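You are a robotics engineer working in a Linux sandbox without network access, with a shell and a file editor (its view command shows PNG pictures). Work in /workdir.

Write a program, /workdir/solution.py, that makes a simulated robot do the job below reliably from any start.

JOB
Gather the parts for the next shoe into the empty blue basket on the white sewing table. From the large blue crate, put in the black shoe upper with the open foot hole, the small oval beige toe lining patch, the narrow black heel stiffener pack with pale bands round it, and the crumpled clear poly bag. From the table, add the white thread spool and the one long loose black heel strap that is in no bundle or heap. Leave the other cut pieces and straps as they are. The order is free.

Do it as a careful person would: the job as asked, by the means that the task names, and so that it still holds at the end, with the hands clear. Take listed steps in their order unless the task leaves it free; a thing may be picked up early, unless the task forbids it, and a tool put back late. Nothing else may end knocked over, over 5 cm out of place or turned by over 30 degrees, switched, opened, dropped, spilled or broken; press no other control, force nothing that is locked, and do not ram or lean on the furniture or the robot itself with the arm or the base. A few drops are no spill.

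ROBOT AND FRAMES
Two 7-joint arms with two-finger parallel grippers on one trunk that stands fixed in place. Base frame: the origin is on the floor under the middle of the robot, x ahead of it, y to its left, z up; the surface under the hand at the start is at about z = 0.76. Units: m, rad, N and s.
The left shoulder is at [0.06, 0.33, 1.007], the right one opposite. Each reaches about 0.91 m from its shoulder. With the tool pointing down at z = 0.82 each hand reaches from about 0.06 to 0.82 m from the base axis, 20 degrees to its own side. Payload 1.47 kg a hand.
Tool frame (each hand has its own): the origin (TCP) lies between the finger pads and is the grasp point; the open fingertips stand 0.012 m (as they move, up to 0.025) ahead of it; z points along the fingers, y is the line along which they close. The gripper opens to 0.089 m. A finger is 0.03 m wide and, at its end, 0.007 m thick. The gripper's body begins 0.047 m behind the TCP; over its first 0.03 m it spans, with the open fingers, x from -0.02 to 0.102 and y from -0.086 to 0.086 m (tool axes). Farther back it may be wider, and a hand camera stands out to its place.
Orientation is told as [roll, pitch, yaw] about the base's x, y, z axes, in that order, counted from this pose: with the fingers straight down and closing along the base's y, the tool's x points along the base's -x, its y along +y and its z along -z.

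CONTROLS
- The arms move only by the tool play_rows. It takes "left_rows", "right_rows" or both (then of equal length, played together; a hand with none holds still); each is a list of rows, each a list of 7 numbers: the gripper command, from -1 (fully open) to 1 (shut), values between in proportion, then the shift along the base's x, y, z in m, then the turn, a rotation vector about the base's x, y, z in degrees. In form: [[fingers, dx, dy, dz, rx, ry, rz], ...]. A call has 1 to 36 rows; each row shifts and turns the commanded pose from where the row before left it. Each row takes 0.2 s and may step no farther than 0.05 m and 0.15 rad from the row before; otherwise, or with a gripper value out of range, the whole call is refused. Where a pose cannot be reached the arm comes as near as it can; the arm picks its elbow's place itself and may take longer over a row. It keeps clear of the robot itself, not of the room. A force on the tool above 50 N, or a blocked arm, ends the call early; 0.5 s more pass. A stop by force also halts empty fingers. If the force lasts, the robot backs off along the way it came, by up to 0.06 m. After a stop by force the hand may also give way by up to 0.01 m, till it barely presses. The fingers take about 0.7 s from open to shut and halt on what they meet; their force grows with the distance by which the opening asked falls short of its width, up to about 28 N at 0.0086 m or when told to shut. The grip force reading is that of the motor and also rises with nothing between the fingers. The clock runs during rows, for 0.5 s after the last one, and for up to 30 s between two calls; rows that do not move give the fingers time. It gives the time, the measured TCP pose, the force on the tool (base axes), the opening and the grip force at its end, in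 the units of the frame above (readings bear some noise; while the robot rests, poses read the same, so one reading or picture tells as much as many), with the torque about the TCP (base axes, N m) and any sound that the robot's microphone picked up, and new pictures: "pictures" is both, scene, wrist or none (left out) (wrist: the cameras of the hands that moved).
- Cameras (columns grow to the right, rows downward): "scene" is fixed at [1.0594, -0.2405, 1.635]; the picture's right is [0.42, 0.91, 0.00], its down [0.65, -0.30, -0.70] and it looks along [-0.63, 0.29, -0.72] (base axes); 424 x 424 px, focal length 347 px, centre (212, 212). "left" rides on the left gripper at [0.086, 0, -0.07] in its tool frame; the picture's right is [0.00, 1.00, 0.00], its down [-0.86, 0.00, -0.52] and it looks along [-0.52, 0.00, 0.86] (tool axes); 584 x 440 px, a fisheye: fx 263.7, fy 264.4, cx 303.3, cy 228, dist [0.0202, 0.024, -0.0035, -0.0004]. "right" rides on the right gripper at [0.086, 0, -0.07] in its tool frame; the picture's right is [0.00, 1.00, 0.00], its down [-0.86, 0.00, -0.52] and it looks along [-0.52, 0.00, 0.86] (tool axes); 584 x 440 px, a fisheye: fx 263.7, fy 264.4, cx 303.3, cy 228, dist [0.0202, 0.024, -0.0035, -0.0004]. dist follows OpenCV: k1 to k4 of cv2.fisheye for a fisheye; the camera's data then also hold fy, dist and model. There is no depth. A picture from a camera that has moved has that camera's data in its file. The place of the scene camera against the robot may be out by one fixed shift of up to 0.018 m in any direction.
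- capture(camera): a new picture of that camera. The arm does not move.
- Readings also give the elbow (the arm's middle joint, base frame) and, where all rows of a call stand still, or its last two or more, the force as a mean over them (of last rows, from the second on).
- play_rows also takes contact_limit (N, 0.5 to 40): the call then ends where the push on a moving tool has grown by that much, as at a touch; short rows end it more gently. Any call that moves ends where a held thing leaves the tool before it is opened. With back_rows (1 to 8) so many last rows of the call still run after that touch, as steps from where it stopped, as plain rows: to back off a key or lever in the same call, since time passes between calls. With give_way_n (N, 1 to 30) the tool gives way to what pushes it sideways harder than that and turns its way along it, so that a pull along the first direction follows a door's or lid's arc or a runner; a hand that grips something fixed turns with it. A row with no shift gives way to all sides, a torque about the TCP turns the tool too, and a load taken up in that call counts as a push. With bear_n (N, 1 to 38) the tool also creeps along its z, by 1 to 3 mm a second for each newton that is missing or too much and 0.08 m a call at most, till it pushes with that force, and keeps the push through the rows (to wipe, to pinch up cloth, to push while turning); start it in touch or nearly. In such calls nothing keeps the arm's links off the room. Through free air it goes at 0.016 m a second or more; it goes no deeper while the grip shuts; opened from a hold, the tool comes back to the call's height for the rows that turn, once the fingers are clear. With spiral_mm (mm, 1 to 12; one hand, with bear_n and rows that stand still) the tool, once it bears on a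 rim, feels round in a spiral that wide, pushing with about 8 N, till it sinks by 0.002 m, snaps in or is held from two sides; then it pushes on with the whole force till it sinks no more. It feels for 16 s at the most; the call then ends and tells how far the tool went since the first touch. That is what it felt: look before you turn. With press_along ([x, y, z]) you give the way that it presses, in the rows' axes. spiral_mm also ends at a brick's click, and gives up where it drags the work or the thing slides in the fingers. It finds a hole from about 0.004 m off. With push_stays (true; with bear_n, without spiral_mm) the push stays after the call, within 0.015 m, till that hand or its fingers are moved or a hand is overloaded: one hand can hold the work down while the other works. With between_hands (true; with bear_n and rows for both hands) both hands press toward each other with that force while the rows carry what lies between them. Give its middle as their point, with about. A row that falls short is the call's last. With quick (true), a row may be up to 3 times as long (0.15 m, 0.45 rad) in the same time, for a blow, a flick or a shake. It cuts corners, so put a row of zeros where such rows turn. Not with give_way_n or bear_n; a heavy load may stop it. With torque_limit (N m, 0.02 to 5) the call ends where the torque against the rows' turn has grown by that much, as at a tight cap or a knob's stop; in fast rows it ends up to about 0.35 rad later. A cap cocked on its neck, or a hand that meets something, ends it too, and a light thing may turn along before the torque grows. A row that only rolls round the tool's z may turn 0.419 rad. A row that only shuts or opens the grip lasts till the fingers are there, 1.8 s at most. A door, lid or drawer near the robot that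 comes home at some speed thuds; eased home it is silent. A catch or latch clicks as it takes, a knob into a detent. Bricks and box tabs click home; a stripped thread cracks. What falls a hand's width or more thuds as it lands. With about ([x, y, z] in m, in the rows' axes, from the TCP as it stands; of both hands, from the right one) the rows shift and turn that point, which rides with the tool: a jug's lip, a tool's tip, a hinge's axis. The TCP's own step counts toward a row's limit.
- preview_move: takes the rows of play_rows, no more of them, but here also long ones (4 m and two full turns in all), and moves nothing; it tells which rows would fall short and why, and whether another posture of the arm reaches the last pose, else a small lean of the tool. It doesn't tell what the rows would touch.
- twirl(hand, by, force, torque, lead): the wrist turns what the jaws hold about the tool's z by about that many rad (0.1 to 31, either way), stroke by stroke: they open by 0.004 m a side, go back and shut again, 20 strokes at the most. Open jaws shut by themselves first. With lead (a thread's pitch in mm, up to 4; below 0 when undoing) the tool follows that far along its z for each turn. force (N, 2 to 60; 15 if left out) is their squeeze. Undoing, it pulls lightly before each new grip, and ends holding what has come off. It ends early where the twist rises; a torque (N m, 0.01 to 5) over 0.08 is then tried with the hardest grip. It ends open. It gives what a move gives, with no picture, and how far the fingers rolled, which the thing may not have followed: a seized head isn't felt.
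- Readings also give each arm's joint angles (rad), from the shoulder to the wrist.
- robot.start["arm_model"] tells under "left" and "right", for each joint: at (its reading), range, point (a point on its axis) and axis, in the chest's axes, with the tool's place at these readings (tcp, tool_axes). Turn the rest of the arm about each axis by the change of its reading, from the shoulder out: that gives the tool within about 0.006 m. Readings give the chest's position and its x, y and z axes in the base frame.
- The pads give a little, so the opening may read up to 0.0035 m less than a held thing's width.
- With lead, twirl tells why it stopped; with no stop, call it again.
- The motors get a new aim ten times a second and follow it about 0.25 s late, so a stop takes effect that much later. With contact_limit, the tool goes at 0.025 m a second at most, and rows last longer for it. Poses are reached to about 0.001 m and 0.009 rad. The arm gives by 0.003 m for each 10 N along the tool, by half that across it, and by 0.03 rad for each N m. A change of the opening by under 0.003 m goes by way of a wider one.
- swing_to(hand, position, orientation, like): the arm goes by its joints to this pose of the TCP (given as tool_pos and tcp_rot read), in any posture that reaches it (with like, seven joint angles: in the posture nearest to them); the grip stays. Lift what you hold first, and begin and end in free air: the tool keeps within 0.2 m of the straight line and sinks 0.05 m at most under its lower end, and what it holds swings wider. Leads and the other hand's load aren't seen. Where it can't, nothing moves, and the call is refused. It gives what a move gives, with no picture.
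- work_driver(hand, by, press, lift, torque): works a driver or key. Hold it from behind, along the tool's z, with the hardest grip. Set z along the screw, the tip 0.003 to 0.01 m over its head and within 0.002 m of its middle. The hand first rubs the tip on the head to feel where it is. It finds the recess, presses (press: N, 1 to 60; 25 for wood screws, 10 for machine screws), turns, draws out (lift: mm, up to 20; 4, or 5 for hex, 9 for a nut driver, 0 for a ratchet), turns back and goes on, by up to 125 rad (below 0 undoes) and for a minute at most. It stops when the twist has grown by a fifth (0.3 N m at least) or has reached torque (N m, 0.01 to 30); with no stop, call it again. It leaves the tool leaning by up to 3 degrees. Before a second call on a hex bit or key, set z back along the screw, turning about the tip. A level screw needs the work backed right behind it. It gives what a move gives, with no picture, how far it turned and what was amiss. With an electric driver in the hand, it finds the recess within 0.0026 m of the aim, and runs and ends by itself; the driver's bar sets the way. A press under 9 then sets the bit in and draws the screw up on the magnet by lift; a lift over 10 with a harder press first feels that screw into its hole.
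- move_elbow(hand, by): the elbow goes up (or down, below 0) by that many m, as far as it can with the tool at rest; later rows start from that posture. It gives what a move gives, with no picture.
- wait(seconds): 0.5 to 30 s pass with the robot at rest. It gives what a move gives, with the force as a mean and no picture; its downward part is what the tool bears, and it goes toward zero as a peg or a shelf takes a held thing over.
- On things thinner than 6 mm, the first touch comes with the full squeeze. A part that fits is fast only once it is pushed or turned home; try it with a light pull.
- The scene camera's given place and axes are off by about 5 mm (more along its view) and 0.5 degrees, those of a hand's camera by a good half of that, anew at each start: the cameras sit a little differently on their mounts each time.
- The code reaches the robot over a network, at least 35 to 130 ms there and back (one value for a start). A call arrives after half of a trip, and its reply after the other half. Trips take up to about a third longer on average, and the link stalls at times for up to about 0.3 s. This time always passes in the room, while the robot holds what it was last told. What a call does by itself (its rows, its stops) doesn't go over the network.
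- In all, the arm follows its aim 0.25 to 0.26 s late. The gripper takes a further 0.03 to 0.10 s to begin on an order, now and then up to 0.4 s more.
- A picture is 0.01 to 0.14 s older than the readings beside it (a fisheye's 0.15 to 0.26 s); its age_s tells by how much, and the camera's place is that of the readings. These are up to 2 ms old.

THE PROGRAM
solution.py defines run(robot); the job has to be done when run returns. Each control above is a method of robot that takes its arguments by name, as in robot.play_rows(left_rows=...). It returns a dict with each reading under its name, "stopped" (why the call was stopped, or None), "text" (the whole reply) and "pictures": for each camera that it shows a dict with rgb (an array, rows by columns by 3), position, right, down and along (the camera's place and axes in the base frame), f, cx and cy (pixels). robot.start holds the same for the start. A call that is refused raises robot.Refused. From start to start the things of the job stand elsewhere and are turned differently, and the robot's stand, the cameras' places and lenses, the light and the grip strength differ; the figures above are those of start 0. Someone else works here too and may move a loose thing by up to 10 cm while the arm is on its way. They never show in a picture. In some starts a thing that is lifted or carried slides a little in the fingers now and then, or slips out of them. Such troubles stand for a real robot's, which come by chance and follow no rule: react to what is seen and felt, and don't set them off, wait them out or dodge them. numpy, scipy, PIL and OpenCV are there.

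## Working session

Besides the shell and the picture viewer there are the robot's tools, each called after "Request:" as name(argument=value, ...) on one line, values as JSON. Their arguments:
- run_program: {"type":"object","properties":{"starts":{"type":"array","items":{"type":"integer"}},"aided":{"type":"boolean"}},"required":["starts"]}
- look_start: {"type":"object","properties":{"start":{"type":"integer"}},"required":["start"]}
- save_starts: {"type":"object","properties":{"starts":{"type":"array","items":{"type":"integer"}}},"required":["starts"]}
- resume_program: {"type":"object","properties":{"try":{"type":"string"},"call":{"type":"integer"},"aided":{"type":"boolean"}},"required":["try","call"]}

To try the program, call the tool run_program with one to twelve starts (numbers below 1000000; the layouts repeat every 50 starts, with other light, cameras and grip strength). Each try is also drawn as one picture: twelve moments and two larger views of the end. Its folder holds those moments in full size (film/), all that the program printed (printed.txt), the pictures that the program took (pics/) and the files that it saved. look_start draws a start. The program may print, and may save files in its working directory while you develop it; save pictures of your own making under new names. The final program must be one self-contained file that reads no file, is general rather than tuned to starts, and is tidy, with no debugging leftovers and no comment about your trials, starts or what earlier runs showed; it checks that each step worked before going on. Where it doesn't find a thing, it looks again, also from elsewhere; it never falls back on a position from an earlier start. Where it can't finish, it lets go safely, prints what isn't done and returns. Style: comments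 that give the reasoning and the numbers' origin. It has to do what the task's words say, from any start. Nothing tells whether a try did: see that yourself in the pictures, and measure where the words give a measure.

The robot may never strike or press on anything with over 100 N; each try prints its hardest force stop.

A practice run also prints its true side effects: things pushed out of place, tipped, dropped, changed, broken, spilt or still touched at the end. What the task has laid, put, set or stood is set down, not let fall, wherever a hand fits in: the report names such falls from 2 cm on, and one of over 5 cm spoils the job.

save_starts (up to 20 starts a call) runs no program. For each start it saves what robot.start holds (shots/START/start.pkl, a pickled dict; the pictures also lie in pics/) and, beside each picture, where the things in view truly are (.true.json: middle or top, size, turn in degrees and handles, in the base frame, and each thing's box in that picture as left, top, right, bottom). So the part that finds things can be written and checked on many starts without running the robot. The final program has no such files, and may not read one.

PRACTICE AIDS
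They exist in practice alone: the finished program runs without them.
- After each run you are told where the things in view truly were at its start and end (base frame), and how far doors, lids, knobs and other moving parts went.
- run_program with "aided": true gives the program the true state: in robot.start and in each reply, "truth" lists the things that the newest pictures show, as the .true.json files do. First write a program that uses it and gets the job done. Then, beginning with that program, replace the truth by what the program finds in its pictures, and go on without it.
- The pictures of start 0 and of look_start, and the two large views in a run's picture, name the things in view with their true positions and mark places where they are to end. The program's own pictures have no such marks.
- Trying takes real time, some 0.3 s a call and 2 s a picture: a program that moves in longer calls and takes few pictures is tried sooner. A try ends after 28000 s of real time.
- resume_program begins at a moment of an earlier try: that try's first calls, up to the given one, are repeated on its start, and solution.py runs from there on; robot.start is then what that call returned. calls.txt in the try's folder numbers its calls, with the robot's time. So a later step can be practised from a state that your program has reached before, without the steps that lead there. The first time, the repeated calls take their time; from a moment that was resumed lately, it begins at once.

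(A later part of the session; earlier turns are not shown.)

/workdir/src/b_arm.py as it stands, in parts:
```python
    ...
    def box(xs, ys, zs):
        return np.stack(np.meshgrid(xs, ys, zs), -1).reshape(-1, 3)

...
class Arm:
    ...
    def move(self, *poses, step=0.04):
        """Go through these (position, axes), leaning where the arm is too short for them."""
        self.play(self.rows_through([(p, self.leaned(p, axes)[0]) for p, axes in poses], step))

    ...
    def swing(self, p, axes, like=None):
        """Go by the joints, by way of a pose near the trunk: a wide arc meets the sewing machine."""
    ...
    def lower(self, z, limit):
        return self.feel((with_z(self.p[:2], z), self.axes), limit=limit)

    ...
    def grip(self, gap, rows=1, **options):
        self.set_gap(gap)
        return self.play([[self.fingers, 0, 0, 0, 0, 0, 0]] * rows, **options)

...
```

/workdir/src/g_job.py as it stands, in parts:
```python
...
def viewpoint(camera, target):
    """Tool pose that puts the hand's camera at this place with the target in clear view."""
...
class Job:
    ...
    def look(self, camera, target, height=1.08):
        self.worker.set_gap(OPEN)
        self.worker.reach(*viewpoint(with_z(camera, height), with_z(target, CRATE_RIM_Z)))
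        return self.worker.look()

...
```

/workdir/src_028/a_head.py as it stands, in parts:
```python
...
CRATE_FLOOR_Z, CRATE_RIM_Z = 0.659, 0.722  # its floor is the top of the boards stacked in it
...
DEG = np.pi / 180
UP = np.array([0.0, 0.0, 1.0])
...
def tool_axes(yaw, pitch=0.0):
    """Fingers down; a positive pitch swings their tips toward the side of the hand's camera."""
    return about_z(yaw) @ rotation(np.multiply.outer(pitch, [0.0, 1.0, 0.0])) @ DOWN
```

```bash
cd /workdir && cat dev/inject.py; cat dev/lg.sh; sh dev/lg.sh runs/034_start325 200 | grep -E 'INJECT|BASKET|FIND|SHORT|== (approach|search)' | cut -c1-170 | uniq | tail -42; cat runs/034_start325/printed.txt
```

```text
# ======== temporary: makes the remembered basket wrong, as if it had been moved, and forces one shake
put_=Job.put;RNG=np.random.default_rng(5);gather_=Job.gather
def put(self,part,seen):
    a=RNG.uniform(0,6.28);self.basket=Basket(self.basket.centre+RNG.uniform(0.03,0.09)*heading(a),self.basket.angle+RNG.uniform(-0.25,0.25));log('   INJECT',self.basket.centre)
    put_(self,part,seen)
    if part is BAG: self.look_in_basket();self.shake_off()
Job.put=put
# compact log
sed -e 's/np.float64//g; s/array//g; s/  */ /g; s/stopped in row \([0-9]*\) (.* hand): the force on the tool changed.*/touch \1/; s/contact_limit/lim/; s/black heel stiffener //' $1/log.txt | cut -c1-${2:-190}
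== search search shoe upper
 FIND shoe upper (([0.536, 0.472]), 78, 0.21, 0.095, 0.659, False) {'upper': [0.977]} true None
 FIND shoe upper (([0.5395, 0.4708]), 74, 0.21, 0.095, 0.659, False) {'upper': [1.0]} true None
 INJECT [ 0.4381 -0.3274]
 BASKET [ 0.3682 -0.3268] 152.8 {'basket': 0.58} true None {'black': 0.0253, 'beige': 0.005, 'pale': 0.0017}
== approach close pack
== search search pack
 FIND pack (([0.6708, 0.2491]), 181, 0.19, 0.066, 0.659, False) {'pack': [0.903]} true None
 FIND pack (([0.6746, 0.2455]), 1, 0.19, 0.066, 0.659, False) {'pack': [0.945]} true None
 INJECT [ 0.2871 -0.2916]
 BASKET [ 0.3675 -0.3264] 153.0 {'watch': 0.52} true None {'black': 0.0253, 'beige': 0.005, 'pale': 0.0017}
 BASKET [ 0.3675 -0.3264] 153.0 {'watch': 0.48} true None {'black': 0.0253, 'beige': 0.005, 'pale': 0.0017}
 BASKET [ 0.3675 -0.3264] 153.0 {'watch': 0.55} true None {'black': 0.0253, 'beige': 0.005, 'pale': 0.0017}
 BASKET [ 0.3676 -0.3257] 152.8 {'basket': 0.7} true None {'black': 0.0249, 'beige': 0.0031, 'pale': 0.0017}
== approach close pack
== search search pack
 FIND pack None {'pack': [0.101, 0.127], 'tipped': [0.116, 0.137]} true None
 FIND pack None {'pack': [0.089, 0.224], 'tipped': [0.0, 0.0]} true None
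 FIND pack None {'pack': [0.091, 0.316], 'tipped': [0.161, 0.204]} true None
 FIND pack None {'pack': [0.052, 0.147], 'tipped': [0.0, 0.0]} true None
 FIND pack None {'pack': [0.11, 0.0], 'tipped': [0.245, 0.39]} true None
 FIND pack None {'pack': [0.044, 0.158], 'tipped': [0.0, 0.0]} true None
 BASKET [ 0.3678 -0.3258] 152.8 {'basket': 0.69} true None {'black': 0.025, 'beige': 0.0031, 'pale': 0.0017}
== approach close empty poly bag
== search search empty poly bag
 FIND empty poly bag (([0.7802, 0.2885]), -163, (0.141), (0.111), 0.659, False) {'bag': [[0.01, 0.141, 0.111, 0.569]]} true None
 FIND empty poly bag (([0.7789, 0.2872]), -145, (0.129), (0.103), 0.659, False) {'bag': [[0.01, 0.129, 0.103, 0.552]]} true None
 INJECT [ 0.3976 -0.3703]
 BASKET [ 0.3679 -0.3257] 152.5 {'watch': 0.53} true None {'black': 0.025, 'beige': 0.0031, 'pale': 0.0017}
 BASKET [ 0.3679 -0.3257] 152.5 {'watch': 0.59} true None {'black': 0.025, 'beige': 0.0031, 'pale': 0.0017}
 BASKET [ 0.3679 -0.3257] 152.5 {'watch': 0.5} true None {'black': 0.025, 'beige': 0.0031, 'pale': 0.0017}
 BASKET [ 0.368 -0.3259] 152.8 {'basket': 0.69} true None {'black': 0.024, 'beige': 0.0002, 'pale': 0.0083}
 FIND white thread spool None {'spool': 0.15} true None
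 FIND white thread spool None {'spool': 0.0} true None
 FIND long loose heel strap None {'strap': 0} true None
 FIND toe lining patch None {'pack': [0.1, 0.227], 'tipped': [0.084, 0.0], 'patch': [[0.76, 0.136, 0.067, 0.687]]} true None
 FIND toe lining patch None {'pack': [0.106, 0.126], 'tipped': [0.117, 0.104]} true None
 FIND shoe upper None {'upper': [0.573, 0.399]} true None
 FIND shoe upper None {'upper': [0.499, 0.25]} true None
 FIND pack None {'pack': [0.1, 0.227], 'tipped': [0.084, 0.0]} true None
 FIND pack None {'pack': [0.106, 0.126], 'tipped': [0.117, 0.104]} true None
 FIND empty poly bag None {} true None
shoe upper: its place in the basket is out of reach
black heel stiffener pack: it was not found
Not seen in the basket: black heel stiffener pack
wall 1452
```

```bash
cd /workdir && sh dev/lg.sh runs/034_start325 150 | awk '/search search shoe upper/{f=1} /approach close pack/{if(f)exit} f' | sed 's/ q \[.*\]//' | tail -36; ls runs/034_start325/pics | wc -l; ls runs/034_start325/pics | sed -n '28,44p' | tr '\n' ' '
```

```text
 FIND shoe upper (([0.536, 0.472]), 78, 0.21, 0.095, 0.659, False) {'upper': [0.977]} true None
99 204.9 swin l 0 [0.5665 0.4476 0.9998] [ -0. -0. -116.] F [0.7, 0.5, 0.0] gap 0.0885 0.0 
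100 206.5 play l 5 [0.5675 0.4478 0.8002] [ -0. -0. -116.] F [-0.3, 0.0, -0.4] gap 0.0885 0.1 
101 207.3 play l 1 {'pictures': 'wrist'} [0.567 0.4476 0.7999] [ -0. -0. -116.] F [-0.4, -1.2, -0.1] gap 0.0885 0.1 
 FIND shoe upper (([0.5395, 0.4708]), 74, 0.21, 0.095, 0.659, False) {'upper': [1.0]} true None
102 209.3 play l 4 [0.5681 0.4438 0.728 ] [ -0. -0. -120.] F [0.5, -0.7, 1.0] gap 0.0548 0.0 
103 212.2 play l 13 {'lim': 3} [0.5688 0.4436 0.6812] [ -0. 0. -120.] F [0.2, -0.3, 1.2] gap 0.0548 0.0 touch 12
104 214.4 play l 6 {'bear_n': 2} [0.5684 0.4435 0.6834] [ 0. 0. -120.] F [0.4, 0.2, 0.9] gap 0.0017 27.5 
105 216.1 play l 5 [0.5682 0.4438 0.7439] [ 0. 0. -120.] F [-1.0, -0.2, -0.1] gap 0.0017 27.9 
 INJECT [ 0.4381 -0.3274]
== recover recover shoe upper
106 219.6 play l 17 {'lim': 4} [0.568 0.444 0.6837] [ 0. 0. -120.] F [0.3, 0.1, -0.6] gap 0.0017 28.0 touch 14
107 221.4 play l 4 [0.5682 0.4438 0.6839] [ 0. 0. -120.] F [-0.7, 0.2, 0.2] gap 0.0545 0.0 
108 224.6 play l 13 [0.5674 0.444 0.999 ] [ 0. 0. -120.] F [-0.4, -0.7, -0.5] gap 0.0545 0.1 
== take_stock check
109 227.1 swin l 0 [0.2345 0.0265 1.0801] [ -0. -0. 120.] F [0.5, -0.3, -0.5] gap 0.0545 0.1 
110 229.0 swin l 0 [ 0.4164 -0.2893 1.0336] [ 0. 21. 120.] F [0.9, -0.3, 0.0] gap 0.0545 0.0 
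111 230.2 play l 1 {'pictures': 'wrist'} [ 0.4165 -0.2894 1.0333] [ 0. 21. 120.] F [-0.3, 0.2, 0.0] gap 0.0884 0.2 
112 231.5 swin l 0 [ 0.3481 -0.2889 1.0333] [ 0. 22. 115.] F [-0.2, -0.4, -1.1] gap 0.0884 0.0 
113 232.3 play l 1 {'pictures': 'wrist'} [ 0.3478 -0.2894 1.0334] [ 0. 22. 115.] F [-0.2, -0.1, -0.5] gap 0.0884 0.1 
== shake_off shake
114 235.1 play l 5 [ 0.3673 -0.3276 0.8776] [ 0. 6. 115.] F [-0.3, -0.7, 0.2] gap 0.0204 1.2 
115 238.1 play l 12 [ 0.367 -0.3261 0.8757] [ 0. 6. 115.] F [-0.1, 0.6, 0.3] gap 0.0204 0.5 
116 239.5 play l 4 [ 0.3678 -0.3267 0.9986] [ 0. 14. 115.] F [0.6, 0.0, -0.5] gap 0.0889 0.0 
117 241.6 swin l 0 [ 0.3485 -0.2875 1.0325] [ 0. 22. 115.] F [0.5, 0.3, -1.4] gap 0.0889 0.0 
118 242.4 play l 1 {'pictures': 'wrist'} [ 0.3486 -0.2875 1.0328] [ 0. 22. 115.] F [-0.1, 0.6, -0.1] gap 0.0889 0.0 
== shake_off shake
119 245.2 play l 5 [ 0.3677 -0.3264 0.8771] [ 0. 6. 115.] F [-0.9, 0.2, 0.5] gap 0.0196 0.9 
120 248.2 play l 12 [ 0.3676 -0.3259 0.877 ] [ 0. 6. 115.] F [-0.5, -0.1, 0.7] gap 0.0196 0.1 
121 249.6 play l 4 [ 0.3673 -0.3266 0.999 ] [ 0. 14. 115.] F [-0.4, -0.2, -0.9] gap 0.0889 0.1 
122 251.7 swin l 0 [ 0.3489 -0.2868 1.0333] [ 0. 22. 115.] F [-0.7, 0.0, -0.4] gap 0.0889 0.0 
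123 252.5 play l 1 {'pictures': 'wrist'} [ 0.3488 -0.2867 1.0333] [ 0. 22. 115.] F [0.1, 0.1, 0.1] gap 0.0889 0.0 
== note_side_error side
124 253.7 play r 1 {'pictures': 'wrist'} [ 0.3175 -0.6404 1.2228] [ 0. -25. 81.] F [0.9, 0.5, 0.1] gap 0.0887 0.0 
 SIDE [-0.0029 -0.0031]
 BASKET [ 0.3682 -0.3268] 152.8 {'basket': 0.58} true None {'black': 0.0253, 'beige': 0.005, 'pale': 0.0017}
128
050_right.png 051_left.json 051_left.png 056_right.json 056_right.png 060_right.json 060_right.png 068_left.json 068_left.png 070_left.json 070_left.png 075_left.json 075_left.png 083_right.json 083_right.png 085_right.json 085_right.png 
```

```bash
cd /workdir && ls runs/034_start325/pics | grep png | sed -n '26,40p' | tr '\n' ' '; ls runs/034_start325/film | head -30 | tr '\n' ' '; cat dev/mont.py
```

```text
096_left.png 104_right.png 106_right.png 111_right.png 118_left.png 119_right.png 124_left.png 127_left.png 139_left.png 141_left.png 147_left.png 153_left.png 154_right.png 158_left.png 161_left.png 00_0s.png 01_24s.png 02_50s.png 03_72s.png 04_96s.png 05_133s.png 06_166s.png 07_212s.png 08_265s.png 09_314s.png 10_390s.png 11_463s.png import sys,cv2,numpy as np,glob
# usage: mont.py out cols scale gamma files...
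out,cols,sc,gm=sys.argv[1],int(sys.argv[2]),float(sys.argv[3]),float(sys.argv[4])
ims=[]
for f in sys.argv[5:]:
    im=cv2.imread(f); im=(255*(im/255.)**gm).astype(np.uint8)
    im=cv2.resize(im,None,fx=sc,fy=sc,interpolation=cv2.INTER_CUBIC if sc>1 else cv2.INTER_AREA)
    cv2.putText(im,'/'.join(f.split('/')[-3:]).replace('/pics','').replace('.png',''),(3,14),0,0.5,(0,255,255),1); ims.append(im)
H=max(i.shape[0] for i in ims);W=max(i.shape[1] for i in ims)
ims=[np.pad(i,((0,H-i.shape[0]),(0,W-i.shape[1]),(0,0))) for i in ims]
while len(ims)%cols: ims.append(np.zeros_like(ims[0]))
cv2.imwrite(out,np.vstack([np.hstack(ims[r:r+cols]) for r in range(0,len(ims),cols)]))
```

```bash
cd /workdir && d=runs/034_start325/pics; python3 dev/mont.py viz/m.png 3 0.7 0.7 $d/118_left.png $d/139_left.png $d/141_left.png $d/147_left.png $d/153_left.png $d/154_right.png; ls $d | grep png | sed -n '41,52p' | tr '\n' ' '
```

```text
173_right.png 175_right.png 179_right.png 184_left.png 190_left.png 191_right.png 195_left.png 200_left.png 202_left.png 205_left.png 208_left.png 212_left.png 
```

View /workdir/viz/m.png

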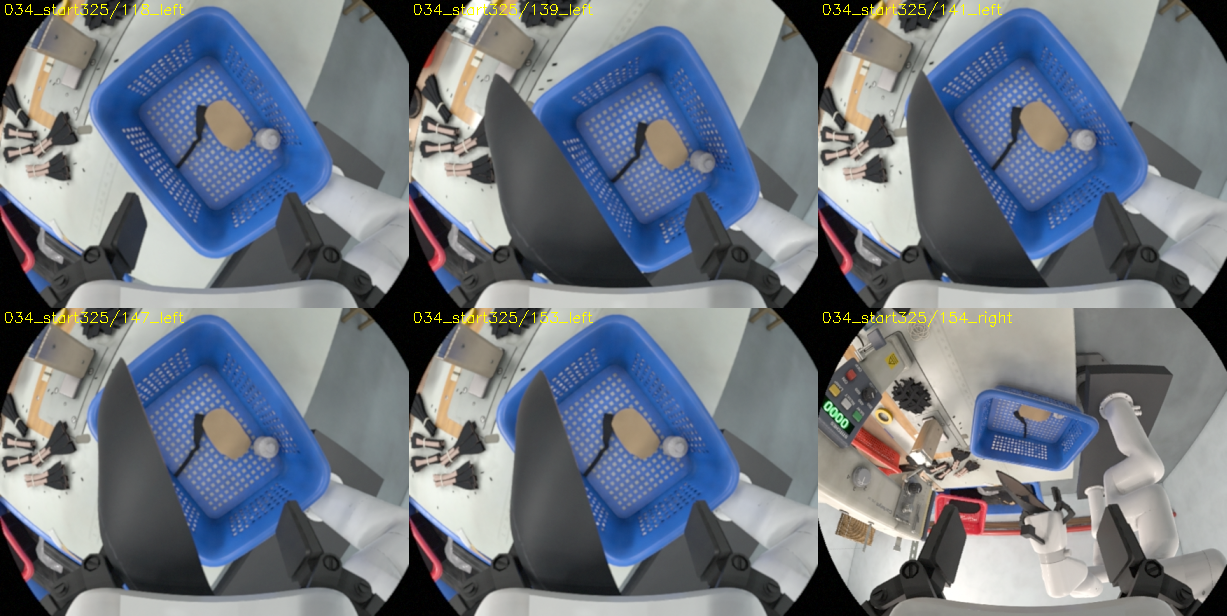

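```bash
cd /workdir && d=runs/034_start325; python3 - <<'E'
import cv2,numpy as np
d='runs/034_start325/'
a=cv2.imread(d+'pics/154_right.png')[200:380,220:420]
a=cv2.resize((255*(a/255.)**0.6).astype(np.uint8),None,fx=3,fy=3,interpolation=cv2.INTER_CUBIC)
b=cv2.imread(d+'pics/127_left.png'); b=cv2.resize((255*(b/255.)**0.6).astype(np.uint8),None,fx=540/440,fy=540/440)
cv2.imwrite('viz/m.png',np.hstack([a,b[:540]]))
E
sh dev/lg.sh $d 150 | awk '/approach close pack/{f=1} f' | sed 's/ q \[.*\]//' | sed -n '3,30p'
```

```text
125 255.9 swin l 0 [0.2082 0.0128 1.0798] [ 0. 0. 115.] F [-0.9, 0.3, -0.2] gap 0.0889 0.0 
126 258.5 swin l 0 [0.6446 0.358 0.9997] [ -0. 10. 180.] F [0.6, 0.0, -0.9] gap 0.0889 0.0 
127 260.1 play l 1 [0.645 0.359 0.9956] [ -0. 10. 180.] F [-0.4, -0.6, -0.1] gap 0.0889 0.0 
128 260.9 play l 1 {'pictures': 'wrist'} [0.645 0.359 0.9955] [ -0. 10. 180.] F [0.0, -0.3, -0.2] gap 0.0889 0.0 
 FIND pack (([0.6708, 0.2491]), 181, 0.19, 0.066, 0.659, False) {'pack': [0.903]} true None
129 263.1 swin l 0 [0.671 0.2487 1. ] [ -0. 0. -179.] F [0.0, -0.2, 0.3] gap 0.0889 0.0 
130 264.6 play l 5 [0.6716 0.2495 0.8313] [ -0. 0. -179.] F [0.7, 0.6, 1.7] gap 0.0889 0.1 
131 265.4 play l 1 {'pictures': 'wrist'} [0.6705 0.249 0.829 ] [ -0. 0. -179.] F [0.3, 0.3, -1.2] gap 0.0889 0.0 
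 FIND pack (([0.6746, 0.2455]), 1, 0.19, 0.066, 0.659, False) {'pack': [0.945]} true None
132 267.9 play l 5 [0.6748 0.2462 0.7482] [ -0. -0. -179.] F [0.7, 0.5, -0.9] gap 0.0889 0.1 
133 269.3 play l 3 [0.6753 0.2538 0.7328] [ 20. -0. -179.] F [0.0, -0.3, 0.2] gap 0.0889 0.0 
134 271.3 play l 6 {'lim': 3} [0.6752 0.2545 0.7057] [ 20. -0. -179.] F [-0.6, 1.9, 1.5] gap 0.0889 0.0 touch 6
135 278.3 play l 32 {'bear_n': 5} [0.6755 0.2635 0.6999] [ 20. 0. -179.] F [-1.0, -4.6, 5.2] gap 0.0889 0.4 
136 279.7 play l 3 [0.6744 0.2673 0.7149] [ -0. -0. -179.] F [-0.5, 0.3, -0.7] gap 0.0889 0.1 
137 280.7 play l 2 {'lim': 4} [0.6743 0.2668 0.7054] [ -0. -0. -179.] F [0.6, -0.2, -0.1] gap 0.0889 0.1 
138 282.4 play l 1 [0.675 0.2655 0.7078] [ -0. 0. -179.] F [-0.9, -1.5, 3.5] gap 0.0654 27.7 
139 284.1 play l 5 [0.674 0.2675 0.7646] [ -0. -0. -179.] F [-0.8, -0.2, -3.6] gap 0.0654 27.8 
 INJECT [ 0.2871 -0.2916]
140 289.2 play l 22 [ 0.2634 -0.2439 0.937 ] [ -0. -0. 164.] F [0.6, -0.2, -3.3] gap 0.0654 27.0 
== basket_has_moved watch
141 290.0 play r 1 {'pictures': 'wrist'} [ 0.3175 -0.6405 1.2227] [ 0. -25. 81.] F [-0.4, -0.3, 0.1] gap 0.0887 0.0 
 BASKET [ 0.3675 -0.3264] 153.0 {'watch': 0.52} true None {'black': 0.0253, 'beige': 0.005, 'pale': 0.0017}
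142 291.8 play l 3 [ 0.3523 -0.275 0.9381] [ -0. -0. 153.] F [-0.5, 0.4, -2.6] gap 0.0654 27.2 
== basket_has_moved watch
143 292.6 play r 1 {'pictures': 'wrist'} [ 0.3176 -0.6405 1.2227] [ 0. -25. 81.] F [0.0, -0.5, -0.1] gap 0.0887 0.0 
 BASKET [ 0.3675 -0.3264] 153.0 {'watch': 0.48} true None {'black': 0.0253, 'beige': 0.005, 'pale': 0.0017}
144 297.8 play l 21 {'lim': 4} [ 0.3525 -0.2741 0.8357] [ -0. -0. 153.] F [-0.2, 0.7, -2.9] gap 0.0654 27.4 
145 299.6 play l 15 {'lim': 4} [ 0.3524 -0.2745 0.8151] [ -0. 0. 153.] F [-1.1, 0.0, -2.2] gap 0.0654 26.9 touch 6
```

View /workdir/viz/m.png

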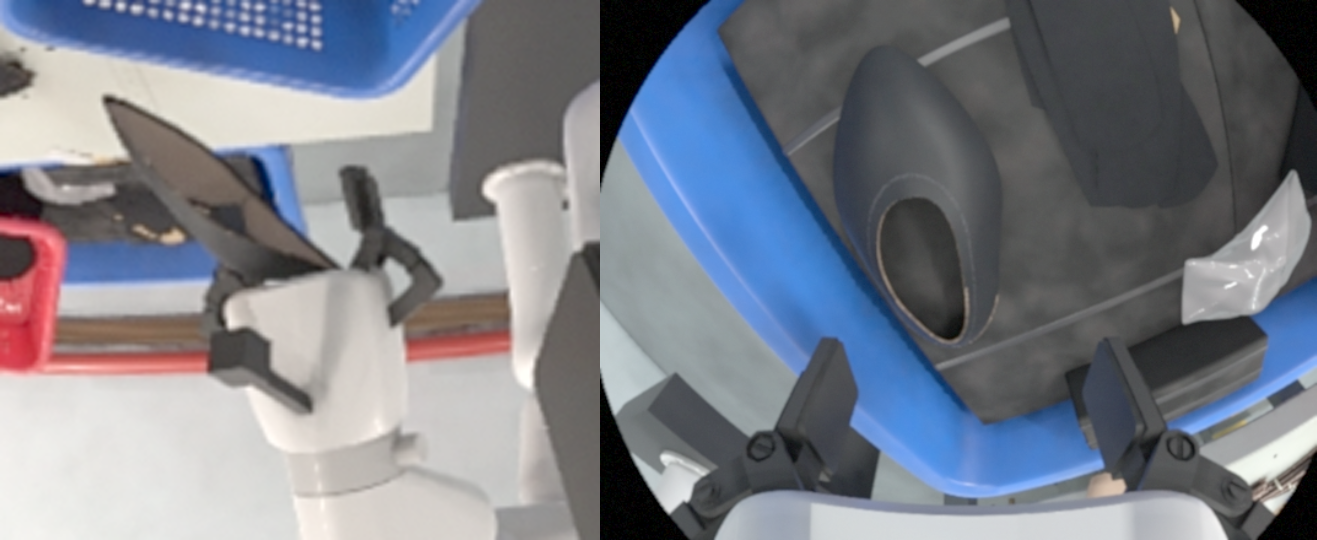

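```bash
cd /workdir && sed -n '128,140p' runs/034_start325/calls.txt | cut -c1-150; cat dev/resume.py; cat mk.sh; sed -n 1,60p dev/spy.py | cut -c1-220
```

```text
128 260.9 s play_rows
129 263.1 s swing_to
130 264.6 s play_rows
131 265.4 s play_rows
132 267.9 s play_rows
133 269.3 s play_rows
134 271.3 s play_rows
135 278.3 s play_rows
136 279.7 s play_rows
137 280.7 s play_rows
138 282.4 s play_rows
139 284.1 s play_rows
140 289.2 s play_rows


# ======== temporary: begins in the middle of an earlier try
ONLY=['pack']
def do(self):
    self.survey()
    for part in PARTS:
        if any(k in part.name for k in ONLY): self.done[part.name]=self.gather(part)
Job.do=do
run__=run
def run(robot):
    st=robot.start
    st.setdefault('arm_model',{'left':{'point':[[0.06,0.33,0]]},'right':{'point':[[0.06,-0.33,0]]}})
    st['pictures']={h:robot.capture(camera=h)['pictures'][h] for h in('left','right')}
    run__(robot)
cat src/a_head.py src/b_arm.py src/c_room.py src/d*.py src/e_parts.py src/f_plan.py src/g_job.py dev/spy.py $1 > solution.py


# ======== temporary logging (truth, when given, is only written to the log)
import json,time
np.set_printoptions(precision=4,suppress=True,linewidth=200)
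LOG=open('log.txt','w');TR=open('truth.jsonl','w');TRUTH={};LABEL=['start'];DEBUG={}
def log(*a): print(*a,file=LOG,flush=True)
class Spy:
    def __init__(s,r): s.r=r;s.start=r.start;s.Refused=r.Refused;s.n=0;s.note(r.start)
    def note(s,o):
        for t in o.get('truth',[]): TRUTH[t['name']]=t
        for k,p in (o.get('pictures') or {}).items():
            print(json.dumps(dict(cam=k,label=LABEL[0],position=list(map(float,p['position'])),truth=o.get('truth'))),file=TR,flush=True)
    def __getattr__(s,n):
        def f(**k):
            s.n+=1
            try: o=getattr(s.r,n)(**k)
            except s.Refused as e: log('REFUSED',n,e);raise
            s.note(o)
            h='left' if 'left_rows' in k or k.get('hand')=='left' else 'right'
            if 'time' in o:
                log(s.n,'%.1f'%o['time'],n[:4],h[0],len(k.get(h+'_rows',[])),{a:b for a,b in k.items() if a in('contact_limit','bear_n','pictures')} or '',np.array(o[h+'_tool_pos']),np.degrees(o[h+'_tcp_rot']).round(),'F
            if 'out of reach' in o['text']: log('   SHORT',[l for l in o['text'].split('\n') if 'out of reach' in l][0][:200])
            return o
        return f
def short(t): return t and {k:v for k,v in t.items() if k in('centre','yaw','tilt','top_z')}
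def spy_part(part):
    f=part.find
    def g(*a):
        DEBUG.clear();r=f(*a);log('   FIND',part.name,r and (r.centre,round(r.angle/DEG),round(r.length,3),round(r.width,3),r.base,bool(r.bed)),{k:np.round(v,3).tolist() for k,v in DEBUG.items()},'true',short(TRUTH.get(p
    part.find=g
for p_ in PARTS: spy_part(p_)
def spy(name,label,after=None):
    f=getattr(Job,name)
    def g(self,*a):
        old=LABEL[0];LABEL[0]=label(*a);log('==',name,LABEL[0])
        try: return f(self,*a)
        finally:
            LABEL[0]=old
            if after: after(self)
    setattr(Job,name,g)
def lb(self): log('   BASKET',self.basket.centre,round(self.basket.angle/DEG,1),{k:round(float(DEBUG[k]),2) for k in('basket','watch') if k in DEBUG},'true',short(TRUTH.get('blue basket')),self.contents and {k:round(floa
spy('search',lambda p:'search '+p.name);spy('approach',lambda p:'close '+p.name);spy('take_stock',lambda:'check',lb);spy('note_side_error',lambda:'side',lambda self:log('   SIDE',self.side_error));spy('shake_off',lambda:
spy('survey',lambda:'survey',lambda self:log('   CRATE',self.crate.corner,self.crate.angle/DEG,DEBUG,short(TRUTH.get(PACK.name))));spy('left_outside',lambda:'sweep');spy('recover',lambda p:'recover '+p.name)
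run_=run
def run(robot):
    t=time.time();run_(Spy(robot));print('wall %.0f'%(time.time()-t))
```

```bash
cd /workdir && cat > dev/hook.py <<'E'


# ======== temporary: watches the release of the upper
def do(self):
    L,R=self.left,self.watcher
    L.fingers=1.0
    R.swing(np.array([0.40,0.05,1.0]),tool_axes(1.0,30*DEG))
    R.move(viewpoint(np.array([0.42,0.22,0.86]),np.array([0.56,0.45,0.69])))
    def shot(): R.look();L.look()
    shot()
    L.lower(CRATE_FLOOR_Z,4);shot()
    L.grip(0.055,rows=4);shot()
    for dz in(0.025,0.025,0.05):
        L.move((L.p+dz*UP,L.axes),step=0.025);shot()
Job.do=do
run__=run
def run(robot):
    st=robot.start
    st.setdefault('arm_model',{'left':{'point':[[0.06,0.33,0]]},'right':{'point':[[0.06,-0.33,0]]}})
    run__(robot)
E
sh mk.sh dev/hook.py
```

```text
(no output)
```

Request:
resume_program(try="034_start325", call=105)

```text
start 325: the program ran to its end; ended at 245 s after 20 calls; force stops 0; side effects: upper crate is still touched; picture: runs/035_start325/film.png
truly, at the start (base frame, m): shoe upper middle [0.536, 0.454, 0.674]; blue basket middle [0.37, -0.32, 0.813], turned 151.0 degrees; toe lining patch middle [0.648, 0.244, 0.719]; black heel stiffener pack middle [0.679, 0.247, 0.689], turned -90.0 degrees; empty poly bag middle [0.78, 0.33, 0.676]; white thread spool middle [0.575, 0.065, 0.786], turned -79.0 degrees; long loose heel strap middle [0.616, -0.004, 0.761]
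truly, at the end (base frame, m): shoe upper middle [0.543, 0.454, 0.77]; blue basket middle [0.367, -0.326, 0.813], turned 152.0 degrees; toe lining patch middle [0.345, -0.356, 0.768]; black heel stiffener pack middle [0.679, 0.247, 0.689], turned -90.0 degrees; empty poly bag middle [0.78, 0.33, 0.676]; white thread spool middle [0.269, -0.366, 0.79], turned -59.0 degrees; long loose heel strap middle [0.398, -0.306, 0.768]; cut quarter piece middle [0.675, 0.5, 0.661]; black insole board pack middle [0.626, 0.45, 0.617], turned -90.0 degrees; cut quarter piece middle [0.71, 0.49, 0.662]; cut quarter piece middle [0.69, 0.54, 0.664]; cut quarter piece middle [0.715, 0.48, 0.66]; cut quarter piece middle [0.68, 0.57, 0.66]; cut quarter piece middle [0.71, 0.55, 0.661]; cut quarter piece middle [0.7, 0.58, 0.662]; large blue crate middle [0.79, 0.452, 0.511], turned -90.0 degrees
truly, parts that move: stitch length dial turns from -60 (shut) to 60 (open) degrees: 0 at the start, 0 to 0 on the way, 0 at the end; green sew key slides from 0 (shut) to 2 (open) mm: -0 at the start, -0 to -0 on the way, -0 at the end; counter reset key slides from 0 (shut) to 2 (open) mm: -0 at the start, -0 to -0 on the way, -0 at the end; yellow lamp key slides from 0 (shut) to 2 (open) mm: -0 at the start, -0 to -0 on the way, -0 at the end; speed dial turns from -60 (shut) to 60 (open) degrees: -60 at the start, -60 to -60 on the way, -60 at the end; power switch slides from 0 (shut) to 16 (open) mm: 16 at the start, 16 to 16 on the way, 16 at the end; presser lifter turns from 0 (shut) to 60 (open) degrees: -0 at the start, -0 to -0 on the way, -0 at the end; winder shaft turns from 0 (shut) to 360 (open) degrees: 0 at the start, 0 to 0 on the way, 0 at the end
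Not seen in the basket: white thread spool, long loose heel strap, toe lining patch, shoe upper, black heel stiffener pack, empty poly bag
wall 121
```

```bash
cd /workdir && d=runs/035_start325; ls $d/pics | grep png | tail -14 | tr '\n' ' '; sh dev/lg.sh $d 150 | sed 's/ q \[.*\]//' | grep ' l ' | grep -v pictures; python3 - <<'E'
import cv2,numpy as np,glob
fs=sorted(glob.glob('runs/035_start325/pics/*png'))[-12:]
R=[f for f in fs if 'right' in f];L=[f for f in fs if 'left' in f]
def g(f,box,s):
    a=cv2.imread(f)[box[1]:box[3],box[0]:box[2]]
    return cv2.resize((255*(a/255.)**0.55).astype(np.uint8),s,interpolation=cv2.INTER_CUBIC)
top=[g(f,(190,40,430,280),(400,400)) for f in R[:5]]
bot=[g(f,(100,40,500,440),(400,400)) for f in L[:5]]
cv2.imwrite('viz/m.png',np.vstack([np.hstack(top[1:]),np.hstack(bot[1:])]))
E
```

```text
139_right.png 140_left.png 142_right.png 143_left.png 145_right.png 146_left.png 149_right.png 150_left.png 152_right.png 153_left.png 155_right.png 156_left.png 6 230.4 play l 17 {'lim': 4} [0.5682 0.4436 0.6837] [ 0. 0. -120.] F [-0.3, 0.4, 0.8] gap 0.0016 27.9 touch 14
9 234.3 play l 4 [0.5678 0.4435 0.6833] [ 0. 0. -120.] F [0.5, 0.2, -1.3] gap 0.055 0.0 
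12 237.3 play l 1 [0.568 0.4437 0.7086] [ 0. 0. -120.] F [-0.6, -0.3, 0.2] gap 0.055 0.1 
15 240.0 play l 1 [0.5672 0.4435 0.7339] [ 0. 0. -120.] F [1.0, -0.5, -0.3] gap 0.0545 0.2 
18 243.0 play l 2 [0.568 0.4442 0.7833] [ 0. 0. -120.] F [-0.6, 0.8, -1.3] gap 0.0545 0.1 
```

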